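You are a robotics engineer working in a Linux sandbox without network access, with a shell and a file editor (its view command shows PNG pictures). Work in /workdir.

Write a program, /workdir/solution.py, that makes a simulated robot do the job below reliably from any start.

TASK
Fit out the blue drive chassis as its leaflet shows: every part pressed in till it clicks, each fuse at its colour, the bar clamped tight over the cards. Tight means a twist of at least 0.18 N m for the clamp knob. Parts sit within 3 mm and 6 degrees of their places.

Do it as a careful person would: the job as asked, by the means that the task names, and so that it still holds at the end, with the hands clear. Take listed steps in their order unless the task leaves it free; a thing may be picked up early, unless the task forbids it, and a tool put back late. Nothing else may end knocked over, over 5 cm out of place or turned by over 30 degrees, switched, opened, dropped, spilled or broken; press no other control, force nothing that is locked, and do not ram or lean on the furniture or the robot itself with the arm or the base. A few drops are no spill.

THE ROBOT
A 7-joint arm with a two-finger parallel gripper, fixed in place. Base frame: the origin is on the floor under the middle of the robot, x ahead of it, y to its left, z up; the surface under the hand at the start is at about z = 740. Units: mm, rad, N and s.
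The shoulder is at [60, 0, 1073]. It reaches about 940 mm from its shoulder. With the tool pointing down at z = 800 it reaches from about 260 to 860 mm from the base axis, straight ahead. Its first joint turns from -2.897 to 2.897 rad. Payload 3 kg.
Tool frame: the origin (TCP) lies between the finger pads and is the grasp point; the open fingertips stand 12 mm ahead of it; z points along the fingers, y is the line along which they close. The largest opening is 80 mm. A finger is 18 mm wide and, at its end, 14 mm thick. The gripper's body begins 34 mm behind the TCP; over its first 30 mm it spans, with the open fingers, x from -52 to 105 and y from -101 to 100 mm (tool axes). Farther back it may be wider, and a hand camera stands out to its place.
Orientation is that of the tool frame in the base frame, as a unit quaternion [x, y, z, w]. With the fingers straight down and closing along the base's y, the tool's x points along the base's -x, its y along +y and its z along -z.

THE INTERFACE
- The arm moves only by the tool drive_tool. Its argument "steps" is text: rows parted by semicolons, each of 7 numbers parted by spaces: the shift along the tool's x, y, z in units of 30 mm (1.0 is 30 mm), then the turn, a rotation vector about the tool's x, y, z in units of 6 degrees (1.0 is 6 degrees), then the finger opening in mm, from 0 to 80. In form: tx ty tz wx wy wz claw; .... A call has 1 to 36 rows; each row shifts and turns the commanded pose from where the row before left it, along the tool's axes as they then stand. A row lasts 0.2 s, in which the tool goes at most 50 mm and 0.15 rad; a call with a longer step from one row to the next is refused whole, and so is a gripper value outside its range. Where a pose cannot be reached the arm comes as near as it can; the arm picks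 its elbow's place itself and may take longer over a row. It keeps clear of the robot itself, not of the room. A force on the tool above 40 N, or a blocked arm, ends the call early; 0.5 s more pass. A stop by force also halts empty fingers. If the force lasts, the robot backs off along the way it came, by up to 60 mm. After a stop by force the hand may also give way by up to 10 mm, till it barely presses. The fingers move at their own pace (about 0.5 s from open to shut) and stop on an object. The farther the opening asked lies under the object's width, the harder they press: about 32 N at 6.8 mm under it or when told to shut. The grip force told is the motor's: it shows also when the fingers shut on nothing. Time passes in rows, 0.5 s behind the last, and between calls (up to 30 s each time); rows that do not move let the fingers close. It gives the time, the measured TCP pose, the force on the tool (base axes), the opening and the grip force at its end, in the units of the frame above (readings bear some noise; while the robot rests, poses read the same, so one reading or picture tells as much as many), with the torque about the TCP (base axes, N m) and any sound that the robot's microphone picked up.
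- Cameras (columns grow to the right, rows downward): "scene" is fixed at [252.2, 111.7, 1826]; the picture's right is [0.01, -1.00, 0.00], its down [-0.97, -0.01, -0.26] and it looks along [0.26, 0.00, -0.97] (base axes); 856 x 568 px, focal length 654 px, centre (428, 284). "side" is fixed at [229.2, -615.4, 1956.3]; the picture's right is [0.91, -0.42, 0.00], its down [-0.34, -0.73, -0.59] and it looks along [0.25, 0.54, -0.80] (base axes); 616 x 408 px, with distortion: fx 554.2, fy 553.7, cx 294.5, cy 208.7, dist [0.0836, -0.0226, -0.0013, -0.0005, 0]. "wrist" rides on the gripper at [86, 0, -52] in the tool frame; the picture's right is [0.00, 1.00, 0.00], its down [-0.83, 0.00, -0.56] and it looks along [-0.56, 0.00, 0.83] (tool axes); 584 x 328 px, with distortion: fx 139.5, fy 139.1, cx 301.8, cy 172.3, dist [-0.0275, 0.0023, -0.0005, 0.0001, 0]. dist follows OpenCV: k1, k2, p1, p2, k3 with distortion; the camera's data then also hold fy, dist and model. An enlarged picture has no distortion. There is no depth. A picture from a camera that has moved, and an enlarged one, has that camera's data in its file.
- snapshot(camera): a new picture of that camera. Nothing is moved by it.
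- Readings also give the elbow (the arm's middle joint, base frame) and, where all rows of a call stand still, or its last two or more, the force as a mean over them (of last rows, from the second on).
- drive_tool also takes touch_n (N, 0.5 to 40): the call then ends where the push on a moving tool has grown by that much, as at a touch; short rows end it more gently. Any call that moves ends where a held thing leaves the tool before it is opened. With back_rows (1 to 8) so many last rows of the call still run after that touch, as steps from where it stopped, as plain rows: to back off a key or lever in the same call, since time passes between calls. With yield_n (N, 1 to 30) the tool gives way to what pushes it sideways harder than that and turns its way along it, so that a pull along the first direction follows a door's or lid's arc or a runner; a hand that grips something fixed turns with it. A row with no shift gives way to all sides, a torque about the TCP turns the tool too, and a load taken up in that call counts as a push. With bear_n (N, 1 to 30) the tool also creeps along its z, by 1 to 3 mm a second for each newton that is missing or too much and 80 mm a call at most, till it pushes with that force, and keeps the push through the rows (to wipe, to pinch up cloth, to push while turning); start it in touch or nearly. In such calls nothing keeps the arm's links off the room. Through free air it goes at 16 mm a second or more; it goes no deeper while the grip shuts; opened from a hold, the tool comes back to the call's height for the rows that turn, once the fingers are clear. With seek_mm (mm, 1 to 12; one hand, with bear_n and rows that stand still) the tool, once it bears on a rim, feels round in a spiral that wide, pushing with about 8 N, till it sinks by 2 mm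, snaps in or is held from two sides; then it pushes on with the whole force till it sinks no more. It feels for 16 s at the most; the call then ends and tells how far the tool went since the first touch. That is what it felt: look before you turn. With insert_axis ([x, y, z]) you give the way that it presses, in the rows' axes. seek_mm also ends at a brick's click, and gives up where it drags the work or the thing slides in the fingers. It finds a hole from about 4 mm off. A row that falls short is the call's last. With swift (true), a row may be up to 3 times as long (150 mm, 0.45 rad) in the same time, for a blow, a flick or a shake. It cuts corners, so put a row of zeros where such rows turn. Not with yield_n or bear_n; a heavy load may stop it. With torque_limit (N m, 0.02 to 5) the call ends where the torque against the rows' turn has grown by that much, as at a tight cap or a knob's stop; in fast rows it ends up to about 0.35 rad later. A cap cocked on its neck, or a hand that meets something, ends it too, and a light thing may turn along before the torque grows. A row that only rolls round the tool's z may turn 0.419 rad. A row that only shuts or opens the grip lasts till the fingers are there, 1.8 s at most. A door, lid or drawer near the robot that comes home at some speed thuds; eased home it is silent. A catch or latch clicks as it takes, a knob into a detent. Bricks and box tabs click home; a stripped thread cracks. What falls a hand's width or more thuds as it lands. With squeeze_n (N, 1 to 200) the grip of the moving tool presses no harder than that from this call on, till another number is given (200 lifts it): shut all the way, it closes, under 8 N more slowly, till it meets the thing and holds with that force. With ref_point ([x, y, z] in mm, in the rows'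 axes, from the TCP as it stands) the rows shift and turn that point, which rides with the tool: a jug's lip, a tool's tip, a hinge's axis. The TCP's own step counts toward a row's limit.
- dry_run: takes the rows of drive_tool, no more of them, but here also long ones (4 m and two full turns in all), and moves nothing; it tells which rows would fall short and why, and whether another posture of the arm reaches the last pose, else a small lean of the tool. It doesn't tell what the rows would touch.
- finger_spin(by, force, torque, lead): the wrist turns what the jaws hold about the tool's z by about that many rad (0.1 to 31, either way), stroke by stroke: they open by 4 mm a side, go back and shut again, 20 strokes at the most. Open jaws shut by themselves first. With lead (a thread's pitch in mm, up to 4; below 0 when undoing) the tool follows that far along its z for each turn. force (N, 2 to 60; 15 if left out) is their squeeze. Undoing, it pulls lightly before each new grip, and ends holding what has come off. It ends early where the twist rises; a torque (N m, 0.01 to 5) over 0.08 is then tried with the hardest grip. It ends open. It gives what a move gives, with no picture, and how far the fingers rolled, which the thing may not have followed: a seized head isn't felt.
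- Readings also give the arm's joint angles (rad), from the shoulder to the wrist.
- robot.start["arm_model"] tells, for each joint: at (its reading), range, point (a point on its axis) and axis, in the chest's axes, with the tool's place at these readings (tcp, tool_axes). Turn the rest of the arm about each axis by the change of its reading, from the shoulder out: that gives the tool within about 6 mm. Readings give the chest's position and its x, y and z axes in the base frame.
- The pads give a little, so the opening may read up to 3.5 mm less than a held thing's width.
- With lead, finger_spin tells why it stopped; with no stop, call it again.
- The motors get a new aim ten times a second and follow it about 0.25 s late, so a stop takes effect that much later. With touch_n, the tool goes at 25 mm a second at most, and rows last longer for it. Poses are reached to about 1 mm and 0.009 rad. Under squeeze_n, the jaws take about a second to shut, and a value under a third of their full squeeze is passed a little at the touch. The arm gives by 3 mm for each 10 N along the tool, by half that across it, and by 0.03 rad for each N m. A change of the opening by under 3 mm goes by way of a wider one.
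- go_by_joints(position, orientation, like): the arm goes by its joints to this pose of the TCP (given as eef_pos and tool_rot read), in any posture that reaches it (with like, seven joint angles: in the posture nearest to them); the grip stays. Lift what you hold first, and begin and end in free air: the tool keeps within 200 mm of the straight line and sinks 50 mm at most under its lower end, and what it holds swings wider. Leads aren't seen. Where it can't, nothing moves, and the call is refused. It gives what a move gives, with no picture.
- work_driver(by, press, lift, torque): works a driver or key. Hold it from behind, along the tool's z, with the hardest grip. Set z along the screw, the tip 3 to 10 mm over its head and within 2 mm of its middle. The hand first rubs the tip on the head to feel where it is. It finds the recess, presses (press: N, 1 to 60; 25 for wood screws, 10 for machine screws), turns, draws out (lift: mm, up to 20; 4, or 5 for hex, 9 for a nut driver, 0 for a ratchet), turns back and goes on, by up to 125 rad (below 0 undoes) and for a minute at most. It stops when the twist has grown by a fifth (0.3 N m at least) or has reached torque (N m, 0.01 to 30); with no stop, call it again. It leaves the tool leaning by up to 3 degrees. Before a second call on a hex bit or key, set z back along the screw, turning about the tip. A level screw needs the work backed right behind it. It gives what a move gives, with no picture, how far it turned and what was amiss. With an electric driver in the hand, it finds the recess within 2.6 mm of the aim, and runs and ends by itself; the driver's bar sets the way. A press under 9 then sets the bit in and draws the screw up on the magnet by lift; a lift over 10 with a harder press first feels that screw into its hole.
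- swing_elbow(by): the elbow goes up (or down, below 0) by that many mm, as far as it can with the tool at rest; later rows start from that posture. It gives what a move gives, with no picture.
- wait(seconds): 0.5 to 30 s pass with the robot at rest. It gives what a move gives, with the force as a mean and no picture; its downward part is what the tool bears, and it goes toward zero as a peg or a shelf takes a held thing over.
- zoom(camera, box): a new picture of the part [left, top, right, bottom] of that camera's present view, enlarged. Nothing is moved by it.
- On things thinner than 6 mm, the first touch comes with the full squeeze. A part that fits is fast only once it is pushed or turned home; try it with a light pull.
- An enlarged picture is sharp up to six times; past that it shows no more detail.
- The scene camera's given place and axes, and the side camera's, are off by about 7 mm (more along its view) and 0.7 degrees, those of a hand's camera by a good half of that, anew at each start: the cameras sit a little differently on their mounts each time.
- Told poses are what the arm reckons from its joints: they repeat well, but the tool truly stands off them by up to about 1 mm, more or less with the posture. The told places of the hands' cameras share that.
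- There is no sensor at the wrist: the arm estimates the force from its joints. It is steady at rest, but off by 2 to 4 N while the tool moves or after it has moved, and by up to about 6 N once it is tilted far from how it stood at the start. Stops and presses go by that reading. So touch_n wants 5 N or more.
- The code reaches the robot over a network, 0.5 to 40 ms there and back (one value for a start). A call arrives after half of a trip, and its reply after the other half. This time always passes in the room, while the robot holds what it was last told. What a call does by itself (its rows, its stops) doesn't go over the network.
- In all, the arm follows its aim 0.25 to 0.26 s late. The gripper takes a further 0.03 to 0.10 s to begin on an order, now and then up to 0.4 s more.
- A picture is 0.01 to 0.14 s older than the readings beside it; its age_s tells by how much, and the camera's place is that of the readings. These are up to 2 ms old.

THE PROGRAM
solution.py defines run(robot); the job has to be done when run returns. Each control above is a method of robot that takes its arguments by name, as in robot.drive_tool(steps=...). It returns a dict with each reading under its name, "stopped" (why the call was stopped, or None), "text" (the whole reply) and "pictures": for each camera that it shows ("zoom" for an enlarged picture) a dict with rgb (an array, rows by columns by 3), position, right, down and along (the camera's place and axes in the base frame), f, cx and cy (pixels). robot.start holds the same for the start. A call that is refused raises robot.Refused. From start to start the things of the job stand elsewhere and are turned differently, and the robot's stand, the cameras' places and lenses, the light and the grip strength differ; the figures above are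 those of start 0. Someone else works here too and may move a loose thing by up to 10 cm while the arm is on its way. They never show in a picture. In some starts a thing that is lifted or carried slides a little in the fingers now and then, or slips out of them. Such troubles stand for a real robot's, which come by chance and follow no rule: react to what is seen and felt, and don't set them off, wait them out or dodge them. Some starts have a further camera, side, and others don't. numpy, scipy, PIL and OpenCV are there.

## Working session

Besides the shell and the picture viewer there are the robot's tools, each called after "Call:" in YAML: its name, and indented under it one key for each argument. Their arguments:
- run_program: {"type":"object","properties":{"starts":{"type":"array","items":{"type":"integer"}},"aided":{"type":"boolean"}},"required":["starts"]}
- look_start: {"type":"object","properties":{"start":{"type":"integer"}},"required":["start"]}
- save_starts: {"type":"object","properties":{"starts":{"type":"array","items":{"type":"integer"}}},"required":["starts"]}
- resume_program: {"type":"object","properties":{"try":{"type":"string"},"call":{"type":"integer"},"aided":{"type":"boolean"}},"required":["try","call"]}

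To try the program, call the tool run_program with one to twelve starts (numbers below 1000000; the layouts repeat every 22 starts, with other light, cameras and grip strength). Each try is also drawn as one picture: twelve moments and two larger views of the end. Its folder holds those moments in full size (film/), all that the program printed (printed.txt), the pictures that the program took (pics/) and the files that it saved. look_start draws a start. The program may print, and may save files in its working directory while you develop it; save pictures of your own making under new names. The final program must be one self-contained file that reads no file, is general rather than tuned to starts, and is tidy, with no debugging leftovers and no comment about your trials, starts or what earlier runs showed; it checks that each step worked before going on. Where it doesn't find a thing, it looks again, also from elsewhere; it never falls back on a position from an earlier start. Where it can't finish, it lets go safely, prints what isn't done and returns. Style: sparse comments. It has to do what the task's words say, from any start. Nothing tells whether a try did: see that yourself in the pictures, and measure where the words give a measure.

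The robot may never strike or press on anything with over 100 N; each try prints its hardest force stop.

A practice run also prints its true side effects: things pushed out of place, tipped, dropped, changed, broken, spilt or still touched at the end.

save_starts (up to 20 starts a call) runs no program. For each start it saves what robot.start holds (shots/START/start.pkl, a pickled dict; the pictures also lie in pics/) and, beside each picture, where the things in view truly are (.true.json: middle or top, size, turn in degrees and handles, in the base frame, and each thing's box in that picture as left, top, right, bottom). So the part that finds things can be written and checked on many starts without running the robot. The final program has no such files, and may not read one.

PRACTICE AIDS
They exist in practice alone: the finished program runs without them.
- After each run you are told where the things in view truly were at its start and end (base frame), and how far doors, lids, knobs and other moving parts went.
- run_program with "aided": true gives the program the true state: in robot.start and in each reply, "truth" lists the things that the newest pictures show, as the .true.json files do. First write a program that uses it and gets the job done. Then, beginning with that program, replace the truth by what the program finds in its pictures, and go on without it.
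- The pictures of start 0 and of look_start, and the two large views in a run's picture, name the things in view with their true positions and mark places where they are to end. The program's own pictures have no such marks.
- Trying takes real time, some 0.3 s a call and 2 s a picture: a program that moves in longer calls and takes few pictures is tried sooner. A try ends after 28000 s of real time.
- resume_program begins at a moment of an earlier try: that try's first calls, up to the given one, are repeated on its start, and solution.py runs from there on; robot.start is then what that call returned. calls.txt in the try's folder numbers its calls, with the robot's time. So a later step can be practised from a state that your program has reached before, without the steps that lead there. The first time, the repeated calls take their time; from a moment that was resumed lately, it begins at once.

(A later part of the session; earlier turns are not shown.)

```bash
cd /workdir; cat src/45_ground* src/50_arm* src/55_scene* src/60_cell*
```

```text
# ---------------------------------------------------------------- free room

class Ground:
    """A height map of what stands on the table, one cell to the mm, with widened copies."""
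    CORNER, SIZE = np.array([-520, -720]), (960, 1360)
    MARGINS = (0, 1, 2, 3, 5, 8, 12)

    def __init__(self, solids, clutter=None):
        self.height = np.zeros(self.SIZE, np.float32) if clutter is None else clutter.copy()
        for solid in solids:
            self.raise_to(solid)

    def raise_to(self, solid):
        low = np.maximum(np.floor(solid.corners.min(0)[:2] - self.CORNER), 0).astype(int)
        high = np.minimum(np.ceil(solid.corners.max(0)[:2] - self.CORNER) + 1, self.SIZE).astype(int)
        if (high <= low).any():
            return
        x, y = np.ogrid[low[0]:high[0], low[1]:high[1]]
        top, bottom = np.inf, -np.inf
        for (nx, ny, nz), offset in zip(solid.normals, solid.offsets):
            level = (offset + .01 - nx * (x + self.CORNER[0]) - ny * (y + self.CORNER[1])) / (nz or 1e-9)
            top, bottom = (np.minimum(top, level), bottom) if nz >= 0 else (top, np.maximum(bottom, level))
        window = self.height[low[0]:high[0], low[1]:high[1]]
        np.maximum(window, np.where(top >= bottom, top, 0), out=window, casting="unsafe")

    @cached_property
    def widened(self):
        maps, current = {0: self.height}, self.height
        for radius in range(1, self.MARGINS[-1] + 1):
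            form = cv2.MORPH_RECT if radius % 5 in (2, 4) else cv2.MORPH_CROSS
            current = cv2.dilate(current, cv2.getStructuringElement(form, (3, 3)))
            if radius in self.MARGINS:
                maps[radius] = current
        return maps

    def cells(self, points):
        index = np.clip((points[..., :2] - self.CORNER + .5).astype(int), 0, np.subtract(self.SIZE, 1))
        return index[..., 0] * self.SIZE[1] + index[..., 1]

    def under(self, points, margin=0):
        return (self.widened[margin] if margin else self.height).take(self.cells(points))

    def room(self, points, headroom):
        """For each set of points, the widest margin that it keeps; -1 where it touches."""
        cells, levels = self.cells(points), points[..., 2]
        room, clear = np.full(len(points), -1), np.arange(len(points))
        for margin in self.MARGINS:
            gaps = levels[clear] - self.widened[margin].take(cells[clear])
            clear = clear[gaps.min(-1) >= headroom(margin)]
            room[clear] = margin
        return room

    def finger_room(self, tools, opening):
        return self.room(apply(tools, finger_skin(round(opening))), lambda margin: .6)

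    def palm_room(self, tools):
        return self.room(apply(tools, PALM_SKIN), lambda margin: margin)

    def hand_room(self, tools, opening, load=None):
        points = np.vstack([PALM_SKIN, finger_skin(round(opening))] + ([] if load is None else [load]))
        return self.room(apply(tools, points), lambda margin: margin)

    def misses_ball(self, centre, radius):
        points = grid(-radius, radius, -radius, radius, 8).reshape(-1, 3) + centre
        spare = radius ** 2 - ((points - centre) ** 2).sum(1)
        return (self.under(points, 5) < centre[2] - np.sqrt(np.maximum(spare, 0)))[spare > 0].all()


@lru_cache(None)
def finger_skin(opening):
    solids = finger_shape(opening).solids
    return np.concatenate([solid.skin(step) for solid, step in zip(solids, (4.5, 9) * 2)])


PALM_SKIN = np.concatenate([solid.skin(16) for solid in PALM.solids])
PALM_SKIN = PALM_SKIN[(np.array([solid.outside(PALM_SKIN) for solid in PALM.solids]) > -1).all(0)]


# ---------------------------------------------------------------- the arm

class Linkage:
    """The arm's joints, to foresee what it can reach and where its links will be."""

    def __init__(self, start):
        model = start["arm_model"]
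        chest = pose(np.transpose(start["chest axes"]), start["chest position"])
        self.rest = np.array(model["at"])
        self.low, self.high = np.transpose(model["range"])
        self.points = apply(chest, model["point"])
        self.axes = unit(np.array(model["axis"]) @ chest[:3, :3].T)
        self.tool = chest @ pose(Rotation.from_matrix(np.transpose(model["tool_axes"])).as_matrix(), model["tcp"])
        wrist = apply(inv(self.tool), self.points[5])
        self.wrist_depth, self.wrist_radius = -wrist[2], norm(wrist[:2])
        stretched = [self.forward(np.r_[self.rest[:3], bend, self.rest[4:]])[1] for bend in np.arange(.2, .9, .05)]
        self.reach = max(norm(points[5] - points[1]) for points in stretched)

    def slack(self, tools):
        """How much reach the arm has to spare, at best, in poses in the base frame."""
        way = apply(tools, -self.wrist_depth * Z) - self.points[1]
        along = (way * tools[:, :3, 2]).sum(1)
        return self.reach - np.hypot(along, np.sqrt((way ** 2).sum(1) - along ** 2) - self.wrist_radius)

    def forward(self, joints):
        turns = Rotation.from_rotvec(self.axes * (joints - self.rest)[:, None]).as_matrix()
        links = pose(turns, self.points - np.einsum("nij,nj->ni", turns, self.points))
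        for i in range(1, 7):
            links[i] = links[i - 1] @ links[i]
        points = np.einsum("nij,nj->ni", links[:, :3, :3], self.points) + links[:, :3, 3]
        return links[6] @ self.tool, points, np.einsum("nij,nj->ni", links[:, :3, :3], self.axes)

    def solve(self, target, joints=None, rounds=12):
        """Joint angles for a pose in the base frame, or None; with no joints given, elbow up."""
        centring = .3 if joints is None else 0
        if joints is None:
            azimuth = np.arctan2(target[1, 3], target[0, 3])
            roll = azimuth - np.radians(bearing(target)[1])
            roll = (roll + 1.25 * np.pi) % (2 * np.pi) - 1.25 * np.pi
            joints, rounds = np.array([azimuth, .5, 0, 1.7, 0, .9, roll]), 30
        for _ in range(rounds):
            tool, points, axes = self.forward(joints)
            error = np.r_[(target - tool)[:3, 3] / 300, untwist(target @ inv(tool))[3:]]
            if norm(error) < .002:
                return joints
            rates = np.vstack([np.cross(axes, tool[:3, 3] - points).T / 300, axes.T])
            back = rates.T @ inv(rates @ rates.T + 1e-3 * np.eye(6))
            wish = np.array([0, 0, -centring * joints[2], 0, 0, 0, 0])
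            step = back @ error + min(1, 20 * norm(error)) * (wish - back @ rates @ wish)
            joints = joints + step * min(1, .4 / abs(step).max())
            joints = np.clip(joints, self.low + (.08, .08, .08, .42, .08, .1, .1), self.high - .1)
        return None

    def balls(self, joints):
        """Centres and radii of spheres round the wrist and the forearm."""
        _, points, axes = self.forward(joints)
        places = [(0, 0, 62), (90, 0, 60), (85, 90, 52), (70, 170, 55), (0, 260, 68)]
        return [(points[5] + side * axes[5] - back * axes[4], radius) for side, back, radius in places]


def bearing(T):
    """A tool pose as its swing away from straight down and its yaw in degrees."""
    tilt = swing(-Z, T[:3, 2])
    return tilt, heading(-(spin(-tilt) @ T)[:3, 0])


def between(A, B, mm=42., degrees=7.5, long_way=False):
    """Poses from A (left out) to B, a row apart at the most."""
    (tilt_a, yaw_a), (tilt_b, yaw_b) = bearing(A), bearing(B)
    yaw = (yaw_b - yaw_a + 180) % 360 - 180
    yaw -= 360 * np.sign(yaw) * long_way
    way = (B - A)[:3, 3]
    count = int(max(norm(way) / mm, (abs(yaw) + np.degrees(norm(tilt_b - tilt_a))) / degrees)) + 1
    return [shift(*(A[:3, 3] + t * way)) @ spin(tilt_a + t * (tilt_b - tilt_a)) @ turn(Z, yaw_a + t * yaw) @ DOWN
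            for t in np.arange(1, count + 1) / count]


class Arm:
    """Drives the robot in the chassis frame and keeps track of the commanded pose."""

    def __init__(self, robot):
        self.robot, self.reading = robot, robot.start
        self.linkage = Linkage(robot.start)
        self.camera = Picture(robot.start["pictures"]["wrist"])
        self.frame, self.lens = np.eye(4), np.eye(4)
        self.aim = self.tool
        self.mount = inv(self.tool) @ self.camera.told
        self.opening = self.width
        self.snapped = False

    @property
    def tool(self):
        rotation = Rotation.from_quat(self.reading["tool_rot"]).as_matrix()
        return inv(self.frame) @ pose(rotation, self.reading["eef_pos"])

    @property
    def width(self):
        return self.reading["gripper_width"]

    @property
    def force(self):
        return np.array(self.reading["ft_force"])

    @property
    def joints(self):
        return np.array(self.reading["joint angles"])

    def set_frame(self, frame):
        self.aim = inv(frame) @ self.frame @ self.aim
        self.frame = frame

    def take(self, reply):
        self.reading = reply
        self.snapped |= any(sound in reply["text"] for sound in ("snap", "click"))
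        extra = [l for l in reply["text"].split("\n") if not l.startswith(("time_s", "eef_pos", "tool_rot", "ft_", "mean force", "gripper_", "joint", "elbow", "chest"))]  #dbg
        LOG.append(f"{reply['time_s']} {self.tool[:3, 3]} tilt {np.degrees(bearing(self.tool)[0][:2])} yaw {bearing(self.tool)[1]:.1f} err {(self.tool - self.aim)[:3, 3]} F {reply['ft_force']} w {self.width} {reply['gripper_force']} q {reply['joint angles']} {' '.join(extra)}")  #dbg
        return reply["stopped"]

    def drive(self, path, **options):
        """Goes through the poses, one row each, and tells why it stopped early, if it did."""
        for first in range(0, len(path), 36):
            start, rows = self.aim, []
            for target in path[first:first + 36]:
                step = untwist(inv(self.aim) @ target)
                rows.append([*step[:3] / 30, *np.degrees(step[3:]) / 6, self.opening])
                self.aim = target
            steps = ";".join(" ".join(f"{value:.5f}" for value in row) for row in rows)
            try:
                stopped = self.take(self.robot.drive_tool(steps=steps, **options))
            except self.robot.Refused as refusal:
                self.aim = start
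                raise Trouble(f"a move was refused ({refusal})")
            if stopped:
                way = unit((self.aim - start)[:3, 3])
                on_line = shift(*way * (way @ (self.tool - self.aim)[:3, 3])) @ self.aim
                self.aim = on_line if "row's line" in stopped else self.tool
                return stopped
        return None

    def resync(self):
        """In free air, draws the reckoned command towards the measured place."""
        self.aim = shift(*.35 * (self.tool - self.aim)[:3, 3]) @ self.aim

    def raise_elbow(self):
        with suppress(self.robot.Refused):
            self.take(self.robot.swing_elbow(by=150))

    def move(self, target, mm=42., **options):
        return self.drive(between(self.aim, target, mm), **options)

    def nudge(self, way, mm=42., **options):
        return self.move(shift(*way) @ self.aim, mm, **options)

    def grip(self, opening, **options):
        self.opening = float(np.clip(opening, 0, 80))
        return self.drive([self.aim] * 2, **options)

    def settle(self, target, tip=(0, 0, 0), within=.3, degrees=.5):
        """Brings a point of the tool exactly to its place, against the joints' friction."""
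        for _ in range(7):
            miss = apply(target, tip) - apply(self.tool, tip)
            twisted = untwist(inv(self.tool) @ target)[3:]
            straight = np.degrees(norm(twisted)) < degrees
            if norm(miss * (1, 1, .5)) < within and straight:
                return
            turned = self.aim if straight else self.aim @ shift(*tip) @ spin(.6 * twisted) @ inv(shift(*tip))
            if self.move(shift(*.6 * miss * min(1, 5 / norm(miss))) @ turned):
                return

    def photograph(self, point, zoom):
        """An enlarged picture of the hand camera, round a point."""
        self.camera.T = self.tool @ self.mount @ self.lens
        half = self.camera.size / 2 / zoom
        middle = np.clip(self.camera.project(np.asarray(point, float)), half, self.camera.size - half)
        box = [round(float(value), 1) for value in (*middle - half, *middle + half)]
        picture = Picture(self.robot.zoom(camera="wrist", box=box)["pictures"]["zoom"])
        picture.T = inv(self.frame) @ picture.told @ self.lens
        picture.tool = picture.T @ inv(self.mount @ self.lens)
        picture.hand = finger_shape(round(self.width)).placed(picture.tool) + PALM.placed(picture.tool)[:1]
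        picture.number = len(SHOTS); SHOTS.append((picture.told, picture.T, picture.tool, self.width))  #dbg
        return picture


# ---------------------------------------------------------------- what is known of the table

def over_chassis(point):
    return CHASSIS.solids[2].outside(point * (1, 1, 0) + Z) < 0


class Scene:
    """Fixtures, parts and clutter. Until they have been seen, generous bounds stand for them."""

    def __init__(self):
        self.fixtures = {"chassis": (CHASSIS, np.eye(4)), "wall": (WALL, np.eye(4)),
                         "leaflet": (LEAFLET, shift(100)), "other leaflet": (LEAFLET, shift(100, -690))}
        self.parts, self.pictures = [], []
        self.clutter = np.full(Ground.SIZE, 95, np.float32)
        self.grounds = {}

    def place_of(self, name):
        return self.fixtures[name][1] if name in self.fixtures else None

    def solids(self, *without):
        things = [*self.fixtures.values(), *((p.kind.shape, p.T) for p in self.parts if p not in without and p.grasp is None)]
        return [solid for shape, T in things for solid in shape.placed(T)]

    def around(self, point, *without, radius=170):
        """The solids that may hide something at the point."""
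        return [solid for solid in self.solids(*without) if solid.outside(point) < radius]

    def ground(self, *without):
        solids = self.solids(*without)
        key = (sum(solid.corners.sum() for solid in solids), len(solids), self.clutter.sum())
        if key not in self.grounds:
            self.grounds = dict([*self.grounds.items()][-2:] + [(key, Ground(solids, self.clutter))])
        return self.grounds[key]

    def floors(self, kind, point):
        """The levels at which a part near the point may rest."""
        floors = [0]
        for name, level in (("tray", TRAY_TOP), ("rack", RACK_TOP), ("chassis", BOARD_TOP)):
            if name in self.fixtures:
                shape, T = self.fixtures[name]
                outside = min(solid.outside(point * (1, 1, 0) + 3 * Z) for solid in shape.placed(T))
                if outside < (-2 if name == "chassis" else 8):
                    floors += [level, SOCKET_TOP if name == "chassis" else max(level - kind.sink, 0)]
        return floors

    def overlap(self, part):
        """How deep a part's body would reach into something else."""
        points = apply(part.T, part.kind.shape.solids[0].skin(5))
        return -min([points[:, 2].min()] + [solid.outside(points).min() for solid in self.around(part.middle, part, radius=40)])

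    def in_sight(self, eyes, point):
        """For each eye, the share of a small disc round the point that it sees."""
        solids = self.around(point, *(part for part in self.parts if norm(part.middle - point) < 15))
        spots = point + np.column_stack([ring(0, 0, 8, 6), np.full(6, 3)])
        return np.mean([first_hit(solids, spot, np.reshape(eyes, (-1, 3)) - spot) > 1 for spot in spots], 0)

    def views(self, point, most, least_scale=0.):
        """The closest pictures that show a point from different sides."""
        pictures = [p for p in self.pictures if p.scale(point) >= least_scale and p.shows(point, 20)]
        pictures.sort(key=lambda p: -p.scale(point))
        chosen = []
        for picture, share in zip(pictures, self.in_sight([p.eye for p in pictures], point)):
            apart = all(norm(swing(unit(picture.eye - point), unit(other.eye - point))) > .22 for other in chosen)
            if apart and share > .3 and first_hit(picture.hand, picture.eye, (point - picture.eye)[None])[0] > 1:
                chosen.append(picture)
        return chosen[:most]

    def find_fixtures(self):
        pictures, walls = self.pictures, CHASSIS.solids

        def settle_on(name, shape, guesses, least):
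            T = max(guesses, key=lambda T: agreement(shape, [T] * len(pictures), pictures, walls))
            T, poses = fit(shape, T, pictures, (4, 4, .5, .003, .003, .03), (4, 3, 2, 1.5, 1), walls)
            note(name, untwist(T) * (1, 1, 1, 57, 57, 57), agreement(shape, poses, pictures, walls))  #dbg
            if agreement(shape, poses, pictures, walls) > least:
                self.fixtures[name] = (shape, T)

        for name, ys in (("leaflet", (-30, 30)), ("other leaflet", (-750, -690))):
            seeing = [p for p in pictures if len(visible_edges(LEAFLET, shift(125, ys[1]), p, walls)[0]) > 60]
            guesses = [slide_onto(LEAFLET, shift(125, y), p, 35, walls) for p in seeing for y in ys]
            settle_on(name, LEAFLET, guesses + [shift(125, ys[1])], .45)
        tray = spot_flat(TRAY, TRAY_TOP, pictures, grid(-260, 240, -520, 420, 2), range(0, 360, 3))
        settle_on("tray", TRAY, [tray], .4)

    def spot_rack(self):
        """The rack's rough place, by its row of card handles."""
        pictures, area = self.pictures, grid(-400, 290, -520, 440, 2)
        depths = [depth_image(picture, self.solids()) for picture in pictures]
        handles = hull(pictures, [p.mask("red", "blue") for p in pictures], depths, area + 82 * Z)[0] ** 3

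        def template(yaw, step):
            x, y, _ = np.moveaxis(grid(-90, 91, -90, 91, step) @ turn(Z, yaw)[:3, :3], -1, 0)
            return (abs(x) < 20) * (abs(y) < 70) * (abs((y + 15) % RACK_PITCH - 15) < 6) - .3 * (abs(x) < 32) * (abs(y) < 80)

        return best_match(handles.astype(np.float32), template, area, range(-90, 90, 2))[1]

    def candidates(self, colour, near=None, radius=150):
        """Points at which a part of this colour may lie, the likeliest first."""
        area = grid(-420, 280, -520, 440, 3) if near is None else grid(-radius, radius, -radius, radius, 3) + near * (1, 1, 0)
        solids = self.solids()
        depths = [depth_image(picture, solids) for picture in self.pictures]
        found = blobs(colour, self.pictures, depths, area.astype(np.float32), (4, 11, 18, 25, 32, 39))
        leaflet = LEAFLET.placed(self.place_of("leaflet"))[0]
        found.sort(key=lambda blob: -blob[0] * (.3 if over_chassis(blob[1]) or leaflet.outside(blob[1]) < 7 else 1))
        return [point for _, point in found if min(solid.outside(point) for solid in solids) > -1]


# ---------------------------------------------------------------- getting about and looking

class Cell:
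    """The arm in its surroundings: safe ways and good views."""

    def __init__(self, robot):
        self.arm = Arm(robot)
        self.scene = Scene()
        self.load = None

    def can_hold(self, tool, ground, joints=None):
        """Joint angles at which the arm reaches the pose with its links clear, or None."""
        joints = self.arm.linkage.solve(self.arm.frame @ tool, joints)
        if joints is not None:
            back = inv(self.arm.frame)
            if all(ground.misses_ball(apply(back, centre), radius) for centre, radius in self.arm.linkage.balls(joints)):
                return joints
        return None

    def can_follow(self, path, ground):
        joints = self.arm.joints
        for tool in path:
            joints = self.can_hold(tool, ground, joints)
            if joints is None:
                return False
        return True

    def routes(self, start, target):
        """Ways from start to target as lists of corners, the lowest and straightest first."""
        lowest = min(start[2, 3], target[2, 3])
        for detour in (None, -40, -160):
            for level in np.arange(lowest, max(lowest + 1, 360), 20):
                a, b = (shift(z=max(0, level - T[2, 3])) @ T for T in (start, target))
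                bends = [] if detour is None else [shift(min(0, detour - T[0, 3])) @ T for T in (a, b)]
                yield [a, *bends, b]

    def travel(self, target, opening=None):
        """Rises, crosses clear of everything and comes down to the target."""
        arm, ground = self.arm, self.scene.ground()
        opening = arm.opening if opening is None else opening
        width = arm.width if self.load is not None else opening
        load = None if self.load is None else apply(inv(self.load.grasp), self.load.kind.skin)
        if abs(arm.joints[2]) > .35 and arm.aim[2, 3] > 90:
            arm.raise_elbow()
        for long_way in (False, True):
            tried = 0
            for corners in self.routes(arm.aim, target):
                legs = [(a, b, long_way and abs(bearing(a)[1] - bearing(b)[1]) > 1) for a, b in zip(corners, corners[1:])]
                swept = [T for a, b, around in legs for T in between(a, b, 20, 8, around)]
                if ground.hand_room(np.array([corners[0]] + swept), width, load).min() < 12:
                    continue
                rise = between(arm.aim, corners[0]) + [corners[0]] if corners[0][2, 3] > arm.aim[2, 3] + 1 else []
                cross = [T for a, b, around in legs for T in between(a, b, long_way=around)]
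                sink = [corners[-1]] + between(corners[-1], target, 30) if corners[-1][2, 3] > target[2, 3] + 1 else []
                tried += 1
                if tried % 4 == 1 and self.can_follow((rise + cross + sink)[::-2][::-1], ground):
                    if opening != arm.opening and rise:
                        self.follow(rise[:-1])
                        rise = []
                    arm.opening = opening
                    return self.follow(rise + cross + sink + [target] * 2)
        raise Trouble("no free way to a place")

    def follow(self, path, **options):
        stopped = self.arm.drive(path, **options)
        self.check_load()
        if stopped:
            raise Trouble(f"the arm was {stopped}")
        self.arm.resync()

    def check_load(self):
        if self.load is not None and self.arm.width < min(self.load.kind.size) - 4:
            raise Trouble(f"the {self.load.kind.name} slipped out of the fingers")

    def camera_pose(self, eye, rotation):
        tool = rotation.copy()
        tool[:3, 3] = eye - tool[:3, :3] @ self.arm.mount[:3, 3]
        return tool

    def viewpoints(self, point, distance, earlier, yaws):
        """Tool poses from which the hand camera sees the point, the best first."""
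        ground, options = self.scene.ground(), []
        here, (_, yaw_now) = self.arm.aim[:3, 3], bearing(self.arm.aim)
        backs = np.array([(x, y, np.sin(elevation)) for elevation, count in ((1.54, 1), (1.26, 8), (1, 12), (.77, 12))
                          for x, y in ring(0, 0, np.cos(elevation), count)])
        for back, share in zip(backs, self.scene.in_sight(point + distance * backs, point)):
            novelty = min([.6] + [norm(swing(back, unit(eye - point))) for eye in earlier])
            cost = -150 * share - 230 * novelty - 29 * np.arcsin(back[2])
            for yaw in yaws:
                upright = turn(Z, yaw) @ DOWN
                tilt = swing(upright[:3, :3] @ (-.31, 0, .95), -back)
                tilt *= max(0, 1 - .36 / norm(tilt))
                tool = self.camera_pose(point + distance * back, spin(tilt) @ upright)
                options.append((cost + 60 * norm(tilt) + .1 * abs(yaw - yaw_now) + .03 * norm(tool[:3, 3] - here), tool))
        for _, tool in sorted(options, key=lambda option: option[0]):
            if ground.hand_room(tool[None], 80)[0] >= 12 and self.can_hold(tool, ground) is not None:
                yield tool

    def look(self, point, distance=230, zoom=4, earlier=(), yaws=range(-90, 151, 30)):
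        """A picture of the point, from another side than the earlier eyes."""
        for _, tool in zip(range(4), self.viewpoints(point, distance, earlier, yaws)):
            with suppress(Trouble):
                self.travel(tool, 80)
                self.scene.pictures.append(self.arm.photograph(point, zoom))
                return self.scene.pictures[-1]
        return None

    def views(self, point, count=3, distance=230, zoom=4):
        """Close pictures of a point from several sides; takes those that are missing."""
        tried = []
        while len(tried) <= count:
            found = self.scene.views(point, count, 95 * zoom / distance)
            picture = len(found) < count and self.look(point, distance, zoom, tried + [p.eye for p in found])
            if not picture:
                break
            tried.append(picture.eye)
        return self.scene.views(point, count)

    def find_chassis(self):
        """Finds the chassis and calibrates the hand camera on it."""
        arm = self.arm
        level = grid(-200, 1100, -1100, 1100, 6, 755)
        pictures = [Picture(data) for data in arm.robot.start["pictures"].values()]
        _, rough = max((spot_chassis(p, level, range(-90, 91, 5)) for p in pictures), key=lambda match: match[0])
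        arm.set_frame(rough @ shift(z=-15))
        views = [((-190, 0, 330), 0, 0 * X, 2.5), ((-70, -200, 250), 90, 0 * X, 4), ((-140, -80, 230), 0, 25 * X, 4),
                 ((-210, 0, 210), 0, -25 * Y, 4), ((-140, 80, 230), 0, -25 * X, 4), ((-100, 160, 250), -70, 0 * X, 4)]
        pictures = []
        for eye, yaw, tilt, zoom in views:
            try:
                self.travel(self.camera_pose(eye, spin(np.radians(tilt)) @ turn(Z, yaw) @ DOWN), 80)
            except Trouble:
                continue
            picture = arm.photograph((-20, eye[1] / 6, 20), zoom)
            found = np.eye(4)
            if not pictures:
                score, found = spot_chassis(picture, grid(-250, 250, -300, 300, 2.5, 15), range(-12, 13))
                note("chassis", score, untwist(found))  #dbg
                found = found @ shift(z=-15)
            found = slide_onto(CHASSIS, found, picture, 12)
            found, _ = fit(CHASSIS, found, [picture], (5, 5, 5, .01, .01, .03), (4, 3, 2, 1.5))
            note("view", untwist(found) * (1, 1, 1, 57, 57, 57), support(CHASSIS, found, picture).mean())  #dbg
            picture.T = inv(found) @ picture.T
            pictures.append(picture)
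            frame, arm.lens = calibrate(pictures, arm.frame, arm.lens)
            arm.set_frame(frame)
            note("  frame", untwist(frame) * (1, 1, 1, 57.3, 57.3, 57.3), "lens", untwist(arm.lens) * (1, 1, 1, 100, 100, 100))  #dbg
        if len(pictures) < 4 or agreement(CHASSIS, [np.eye(4)] * len(pictures), pictures) < .3:
            raise Trouble("the chassis was not found")
        self.scene.pictures = pictures
```

```bash
cd /workdir; cat src/65_finder* src/70_planner*
```

```text
class Finder:
    """Keeps the scene's list of parts true."""
    SURVEY = ((-240, 310), (-240, 90), (-240, -130), (-240, -350), (-60, -390), (110, -360),
              (80, -170), (-60, -170), (-60, 180), (-50, 360), (90, 250))
    SURE, LIKELY = .62, .4

    def __init__(self, cell):
        self.cell, self.scene = cell, cell.scene

    def survey(self):
        for x, y in self.SURVEY:
            self.cell.look(np.array([x, y, 0.]), 390, 2.4, yaws=[0])

    def take_stock(self):
        scene = self.scene
        self.survey()
        overview = list(scene.pictures)
        scene.find_fixtures()
        self.find_cards()
        scene.clutter = clutter_map(overview, scene.solids(), scene.clutter)
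        if self.find_bar():
            scene.fixtures["rests"] = (RESTS, scene.parts[-1].T)
        self.search(SMALL_PARTS)
        scene.clutter = clutter_map(overview, scene.solids(), scene.clutter)

    def missing(self, kind):
        return sum(wanted is kind for wanted, _ in SEATS) - sum(part.kind is kind for part in self.scene.parts)

    def add(self, part):
        note("found", part.kind.name, part.middle, "up", part.T[2, :3], "yaw", heading(part.T[:3, 0]), "merit", part.merit)  #dbg
        self.scene.parts.append(part)
        return part

    def find_cards(self):
        """Finds the cards, which lean a little in their slots, and the rack by them."""
        rack, foot = self.scene.spot_rack(), shift(z=-76)
        slots = [shift(0, k * RACK_PITCH, RACK_CARD_TOP) for k in range(-2, 3)]
        views = self.cell.views(apply(rack, 60 * Z), 3, 280, 3)
        cards = [Part(AXIS_CARD, rack @ slot) for slot in slots]
        for reach in (7, 2):
            for i, slot in enumerate(slots):
                others = RACK.placed(rack) + [solid for card in cards if card is not cards[i] for solid in card.solids]
                top = apply(rack @ slot, -5 * Z)[None]
                kind = max(CARDS, key=lambda kind: sum(p.read(p.mask(kind.colours[0]), top)[0] for p in views))
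                guesses = [slide_onto(kind.shape, rack @ slot @ foot @ turn(X, angle) @ inv(foot), picture, reach, others)
                           for angle in (-2.2, 2.2) for picture in views]
                tries = [refine(kind, T, views, others, (1.5, 1.5, .7, .02, .01, .03), (2, 1.2, .8)) for T in guesses]
                cards[i] = max(tries + [cards[i]], key=lambda card: card.merit)
            off = np.median([untwist(inv(rack @ slot @ foot) @ card.T @ foot) for card, slot in zip(cards, slots)], 0)
            rack = rack @ twist(off * (1, 1, 0, 0, 0, 1))
        self.scene.fixtures["rack"] = (RACK, rack)
        self.accept(card for card in cards if card.merit > .2)

    def find_bar(self):
        scene, area = self.scene, grid(-420, 280, -520, 440, 2)
        for level in (20, 8):
            T = spot_flat(BAR.shape, level, scene.pictures, area, range(0, 180, 2))
            T, _ = fit(BAR.shape, T, scene.pictures, (5, 5, 6, .03, .04, .03), (4, 3, 2, 1.5), scene.solids())
            if self.confirm(Part(BAR, T)):
                return True
        return False

    def confirm(self, guess):
        """Adds a part that stands about where it was thought to."""
        views = self.cell.views(guess.middle, 3, *((270, 2.6) if guess.kind is BAR else ()))
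        part = views and refine(guess.kind, guess.T, views, self.scene.around(guess.middle))
        note("confirm", guess.kind.name, guess.middle, part and part.merit)  #dbg
        return part and part.merit > (self.SURE if part.kind in SMALL_PARTS else self.LIKELY) and self.add(part)

    def examine(self, point, kinds):
        """The part that best explains close pictures of a point."""
        scene, best = self.scene, None
        for count in (3, 5):
            views = self.cell.views(point, count)
            if not views:
                break
            tries = [locate(kind, point, views, scene.around(point), scene.floors(kind, point)) for kind in kinds]
            for part, _ in tries:
                part.merit -= .08 * np.clip(scene.overlap(part) - 2, 0, 6)
            best, lead = max(tries, key=lambda found: found[0].merit)
            note("examine", point, [(p.kind.name, round(p.merit, 2), round(l, 2)) for p, l in tries], [v.number for v in views])  #dbg
            if best.merit < .2 or best.merit > self.SURE and lead > .03:
                break
            point = best.middle
        return best

    def search(self, kinds, near=None):
        """Examines the spots of the right colours until no part of these kinds is missing."""
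        for colour in dict.fromkeys(kind.colours[0] for kind in kinds):
            rivals = [kind for kind in SMALL_PARTS + CARDS if kind.colours[0] == colour]
            wanted, reserve = [kind for kind in kinds if kind in rivals], []
            spots = self.scene.candidates(colour, near)[:sum(map(self.missing, rivals)) + 5]
            note("spots", colour, [p.round().astype(int).tolist() for p in spots])  #dbg
            for point in spots:
                if any(map(self.missing, wanted)) and self.is_new(point):
                    part = self.examine(point, rivals)
                    if part and part.merit > self.LIKELY:
                        reserve.append(part)
                        self.accept([part] if part.merit > self.SURE else [])
            self.accept(sorted(reserve, key=lambda part: -part.merit))

    def is_new(self, point):
        return all(part.solids[0].outside(point) > 2 for part in self.scene.parts)

    def accept(self, parts):
        for part in parts:
            if self.missing(part.kind) and self.is_new(part.middle):
                self.add(part)

    def find_again(self, part):
        """Looks for a part where it was last known, then round about, then all over."""
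        kind, point = part.kind, part.middle
        self.scene.parts.remove(part)
        missing = self.missing(kind)
        if self.confirm(part):
            return
        if kind is not BAR:
            found = self.examine(point, [kind])
            self.accept([found] if found and found.merit > self.SURE else [])
        if self.missing(kind) == missing:
            eyes = []
            for _ in range(4):
                picture = self.cell.look(point * (1, 1, 0), 340, 1.9, eyes)
                eyes += [picture.eye] if picture else []
            self.find(kind, point)
        if self.missing(kind) == missing:
            self.survey()
            self.find(kind)

    def find(self, kind, near=None):
        if kind is BAR:
            self.find_bar()
        else:
            self.search([kind], near)


# ---------------------------------------------------------------- choosing grasps and places

STEEPEST, DETOUR = 56, 9.
PROUD = {BLOCK: 7.5, KNOB: 0.}


@dataclass
class Grasps:
    """Tool poses in a part's frame, the width that each must span, and the risk in each."""
    poses: np.ndarray
    widths: np.ndarray
    risks: np.ndarray

    def __getitem__(self, which):
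        return Grasps(self.poses[which], self.widths[which], self.risks[which])

    def thinned(self):
        """The indices of a few of the best grasps from each direction."""
        families = {}
        for i in np.argsort(self.risks):
            families.setdefault(tuple(self.poses[i, :3, :3].round(2).ravel()), []).append(i)
        return np.array([i for members in families.values() for i in members[:7:3]][:600])


@lru_cache(None)
def grasps_of(kind):
    """All the ways to have both pads on the body and nothing else against the hand."""
    pad = grid(-8, 9, -5, 11, 1).reshape(-1, 3)[:, (0, 2, 1)]
    offsets = np.array([shift(x, 0, z) for x in range(-10, 11, 2) for z in range(-22, 3)])
    holds = np.concatenate([turn(Y, angle) @ DOWN @ offsets for angle in range(-180, 180, 5)])
    x, _, z = np.moveaxis(apply(holds, pad).astype(np.float32), -1, 0)
    (length, width, height), overall = kind.size, -kind.shape.corners[:, 2].min()
    sides = [(shift(*kind.middle), 9 if kind.round else length, height, width, 0)]
    if not kind.round and kind is not BAR:
        sides.append((shift(*kind.middle) @ turn(Z, 90), width, height, length, 2.5))
    if kind in SMALL_PARTS and not kind.round:
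        sides.append((shift(z=-overall / 2) @ turn(X, 90), length, width, overall, 5))
    rows = []
    for side, (frame, breadth, depth, span, risk) in enumerate(sides):
        touching = (abs(x) <= breadth / 2) & (abs(z) <= depth / 2)
        area = touching.sum(1) + 1e-3
        risks = risk + 2 * np.maximum(min(200, .9 * area.max()) / area - 1, 0)
        risks += .2 * abs((x * touching).sum(1) / area) + .02 * abs(holds[:, 0, 3])
        firm = (area > 35) & ((side < 2) | (np.hypot(abs(x) - 5, z).min(1) < .8))
        poses, risks = frame @ holds[firm], risks[firm]
        across, along, ahead = np.moveaxis(apply(inv(poses), kind.skin[::2]), -1, 0)
        clear = ~((abs(across) < 10) & (abs(along) > span / 2 + .5) & (ahead < 13) | (abs(across) < 25) & (ahead < -30)).any(1)
        rows += [(turn(Z, yaw) @ poses[clear] @ turn(Z, roll), np.full(clear.sum(), span), risks[clear])
                 for yaw in range(0, 180 if kind.round else 1, 36) for roll in (0, 180)]
    return Grasps(*(np.concatenate(column) for column in zip(*rows)))


def spans(part, tools):
    """How wide the fingers have to be to pass the body."""
    x, y, z = np.moveaxis(apply(inv(tools) @ part.T, part.kind.shape.solids[0].skin(5)), -1, 0)
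    return 2 * (abs(y) * ((abs(x) < 12) & (z < 15))).max(-1)


def steepness(tools):
    return 180 - lean(tools)


def approach(tool):
    """The way up and out of a grasp, between the pads."""
    return unit(Z - tool[2, 1] * tool[:3, 1])


@dataclass
class Plan:
    """Place is the part's pose where it is let go; pick is the tool's pose where it is taken."""
    cost: float
    index: int
    place: np.ndarray
    home: bool
    grasp: np.ndarray = None
    pick: np.ndarray = None
    span: float = 0.
    opening: float = 0.


class Planner:
    """Finds the safest way to a seat: straight there, or by way of a rest for a better grasp."""

    def __init__(self, cell):
        self.cell, self.scene = cell, cell.scene
        self.least = {}

    def hazard(self, ground, tools, openings, care=1.):
        """For each tool pose, the risk of touching something or falling short, and the fingers' spare room."""
        slack = self.cell.arm.linkage.slack(self.cell.arm.frame @ tools)
        room, risk = np.full(len(tools), -1), np.full(len(tools), np.inf)
        for opening in np.unique(openings.round()):
            same = (openings.round() == opening) & (slack > 3)
            room[same] = ground.finger_room(tools[same], opening)
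        palm = ground.palm_room(tools[room >= 0])
        risk[room >= 0] = np.where(palm < 1, np.inf, np.interp(palm, Ground.MARGINS, (0, 12, 6, 3, 1.2, .4, 0)))
        risk += care * np.interp(room, Ground.MARGINS, (7, 4, 2, 1.2, .5, .2, 0)) + np.interp(slack, (3, 10, 30), (4, 1, 0))
        return risk, room

    def free_spots(self, ground, near):
        room = cv2.distanceTransform((ground.height < 1).astype(np.uint8), cv2.DIST_L2, 3)
        points = grid(-330, -140, -300, 300, 10).reshape(-1, 3)
        merit = np.minimum(room.take(ground.cells(points)), 110) - .06 * norm(points - near, axis=1)
        for _ in range(3):
            spot = points[merit.argmax()]
            merit[norm(points - spot, axis=1) < 70] = -np.inf
            yield spot

    def holders(self, part):
        """Empty places that keep a part upright, as poses of its body's bottom."""
        tray, rack = self.scene.place_of("tray"), self.scene.place_of("rack")
        places = []
        if part.kind in FUSES and tray is not None:
            places = [tray @ shift(x, y, TRAY_TOP) for x, y in TRAY_POCKETS]
        if part.kind in CARDS and rack is not None:
            places = [rack @ shift(0, k * RACK_PITCH, RACK_CARD_TOP - part.kind.size[2]) for k in range(-2, 3)]
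        others = [solid for other in self.scene.parts if other is not part for solid in other.solids]
        return [T for T in places if all(solid.outside(T[:3, 3]) > 12 for solid in others)]

    def rests(self, part, ground):
        """Poses in which to set a part down for another grasp, and what each costs."""
        kind, rests = part.kind, []
        for holder, yaw in product(self.holders(part), (0, 180)):
            for angle in (0, 5, -5, 9, -9, 13, -13) if kind in FUSES else (0,):
                T = holder @ turn(Z, yaw) @ shift(z=.08 * abs(angle)) @ turn(X, angle) @ shift(z=kind.size[2])
                rests.append((T, DETOUR + (angle / 8) ** 2))
        ways = [(Z, 1 if kind.steady else 5, kind.steady), (-Z, 6, 0)]
        ways += [(up, 3.5, 12) for up in (Y, -Y)] + [(up, 4, 6) for up in (X, -X)]
        spots = list(self.free_spots(ground, part.middle))
        for up, detours, slack in ways:
            leans = [(X, 0)] + [(axis, share * slack) for axis in (X, Y) for share in (-1, -.5, .5, 1) if slack]
            for axis, angle in leans:
                T = turn(axis, angle) @ upright_on(up) @ shift(*-kind.middle)
                T = shift(z=-apply(T, kind.shape.corners)[:, 2].min()) @ T
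                cost = detours * DETOUR + 2.5 * (angle / (slack or 1)) ** 2
                rests += [(shift(*spot) @ turn(Z, yaw) @ T, cost + .3 * rank)
                          for rank, spot in enumerate(spots) for yaw in range(0, 360, 30)]
        return (np.array(column) for column in zip(*rests))

    def can_right(self, kind, T, ground):
        """Whether the hand would have room for the steep grasp that stands the part up from this pose."""
        tool = shift(*apply(T, kind.middle) * (1, 1, 0) + 17 * Z) @ turn(Z, heading(T[:3, 2])) @ turn(Y, 46) @ DOWN
        return abs(T[2, 2]) > .8 or (ground.hand_room(shift(z=6) @ tool[None], 40)[0] >= 3
                                     and self.cell.can_hold(tool, ground) is not None)

    def pair(self, kind, grasps, places, costs, ground, home, usable, bound=99.):
        """The best of the grasps with the best of the places, if they cost less than the bound."""
        raised = shift(z=PROUD.get(kind, 4.) if home else 0) @ places
        tilts = np.degrees(np.arccos(np.clip(-places[:, 2, :3] @ grasps.poses[:, :3, 2].T, -1, 1)))
        i, j = np.nonzero(tilts < STEEPEST)
        palms = apply(grasps.poses, PALM.corners[:40])
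        above = np.einsum("nk,npk->np", raised[i, 2, :3], palms[j]).min(1) + raised[i, 2, 3] > 1
        i, j = i[above], j[above]
        floors = costs[i] + grasps.risks[j] + (tilts[i, j] / (10 if home else 35)) ** 2
        floors += 12 * (home and kind is KNOB) * (tilts[i, j] > 3)
        order, best = np.argsort(floors)[:30000], None
        for first in range(0, len(order), 600):
            batch = order[first:first + 600]
            if floors[batch[0]] > bound:
                break
            tools = raised[i[batch]] @ grasps.poses[j[batch]]
            totals = floors[batch] + self.hazard(ground, tools, grasps.widths[j[batch]] + 2.4, .4 if home else 1)[0]
            totals += abs(np.arctan2(tools[:, 1, 0], -tools[:, 0, 0])) / (1 if home else 7)
            for k in np.argsort(totals)[:60]:
                place, index = places[i[batch[k]]], j[batch[k]]
                if totals[k] < bound and usable(index) and self.cell.can_hold(tools[k], ground) is not None:
                    if self.can_right(kind, place, ground):
                        best, bound = Plan(totals[k], index, place, home, grasps.poses[index]), totals[k]
        return best

    def homeward(self, kind, seat, grasps, ground, usable):
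        """The best way into the seat; its cost is counted from that of the ideal grasp."""
        period = 36 if kind.round else 180 if kind.symmetric else 360
        seats = np.array([seat @ turn(Z, yaw) for yaw in range(0, 360, period)])
        key = seat.tobytes()
        if key not in self.least:
            ideal = self.pair(kind, grasps_of(kind), seats[:1], np.zeros(1), ground, True, lambda index: True)
            self.least[key] = ideal.cost if ideal else 0
        return self.pair(kind, grasps, seats, np.full(len(seats), -self.least[key]), ground, True, usable)

    def place(self, part, seat, grasps, usable=lambda index: True):
        """The best of the grasps, and where to let go with it."""
        ground = self.scene.ground(part)
        plan = None if seat is None else self.homeward(part.kind, seat, grasps, ground, usable)
        if plan is None or plan.cost > DETOUR + grasps.risks.min():
            few = grasps.thinned()
            detour = self.pair(part.kind, grasps[few], *self.rests(part, ground), ground, False,
                               lambda index: usable(few[index]), plan.cost if plan else 99)
            if detour:
                plan, detour.index = detour, few[detour.index]
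        return plan

    def plan(self, part, seat, turns=(0,), shunned=()):
        """How to take a part and where to let it go. The closing fingers may level it, or turn it by these angles."""
        ground = self.scene.ground(part)
        up = np.eye(3)[abs(part.T[2, :3]).argmax()]
        levelling = swing(part.T[:3, :3] @ up * np.sign(part.T[2, :3] @ up), Z)
        rows = []
        for nudge in [np.radians(angle) * Z for angle in turns] + [levelling] * int(norm(levelling) > .03):
            nudged, grasps = shift(*part.middle) @ spin(nudge) @ shift(*-part.middle) @ part.T, grasps_of(part.kind)
            grasps = grasps[grasps.poses[:, :3, 2] @ nudged[2, :3] < -np.cos(np.radians(STEEPEST))]
            grasps = grasps[ground.under(apply(nudged @ grasps.poses, 12 * Z)) < apply(nudged @ grasps.poses, 12 * Z)[:, 2]]
            tools = nudged @ grasps.poses
            widths = spans(part, tools) if nudge.any() else grasps.widths
            risks, room = self.hazard(ground, tools, widths + 3)
            risks += grasps.risks + (steepness(tools) / 35) ** 2 + 12 * norm(nudge) + 15 * abs(tools[:, 2, 1])
            for tool in shunned:
                risks += 4 * (abs(tools - tool)[:, :3, :3].max((1, 2)) < .2) * (norm((tools - tool)[:, :3, 3], axis=1) < 12)
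            columns = grasps.poses, grasps.widths, risks, tools, widths + 3 + np.clip(room, 0, 9)
            rows.append([column[np.isfinite(risks)] for column in columns])
        *columns, tools, openings = (np.concatenate(column) for column in zip(*rows))

        @lru_cache(None)
        def usable(i):
            way_in = np.array([shift(*approach(tools[i]) * back) @ tools[i] for back in (6, 15, 30)])
            return ground.finger_room(way_in, openings[i]).min() >= 0 and self.cell.can_hold(tools[i], ground) is not None

        plan = self.place(part, seat, Grasps(*columns), usable) if len(tools) else None
        if plan:
            plan.pick, plan.span, plan.opening = tools[plan.index], columns[1][plan.index], openings[plan.index]
        return plan
```

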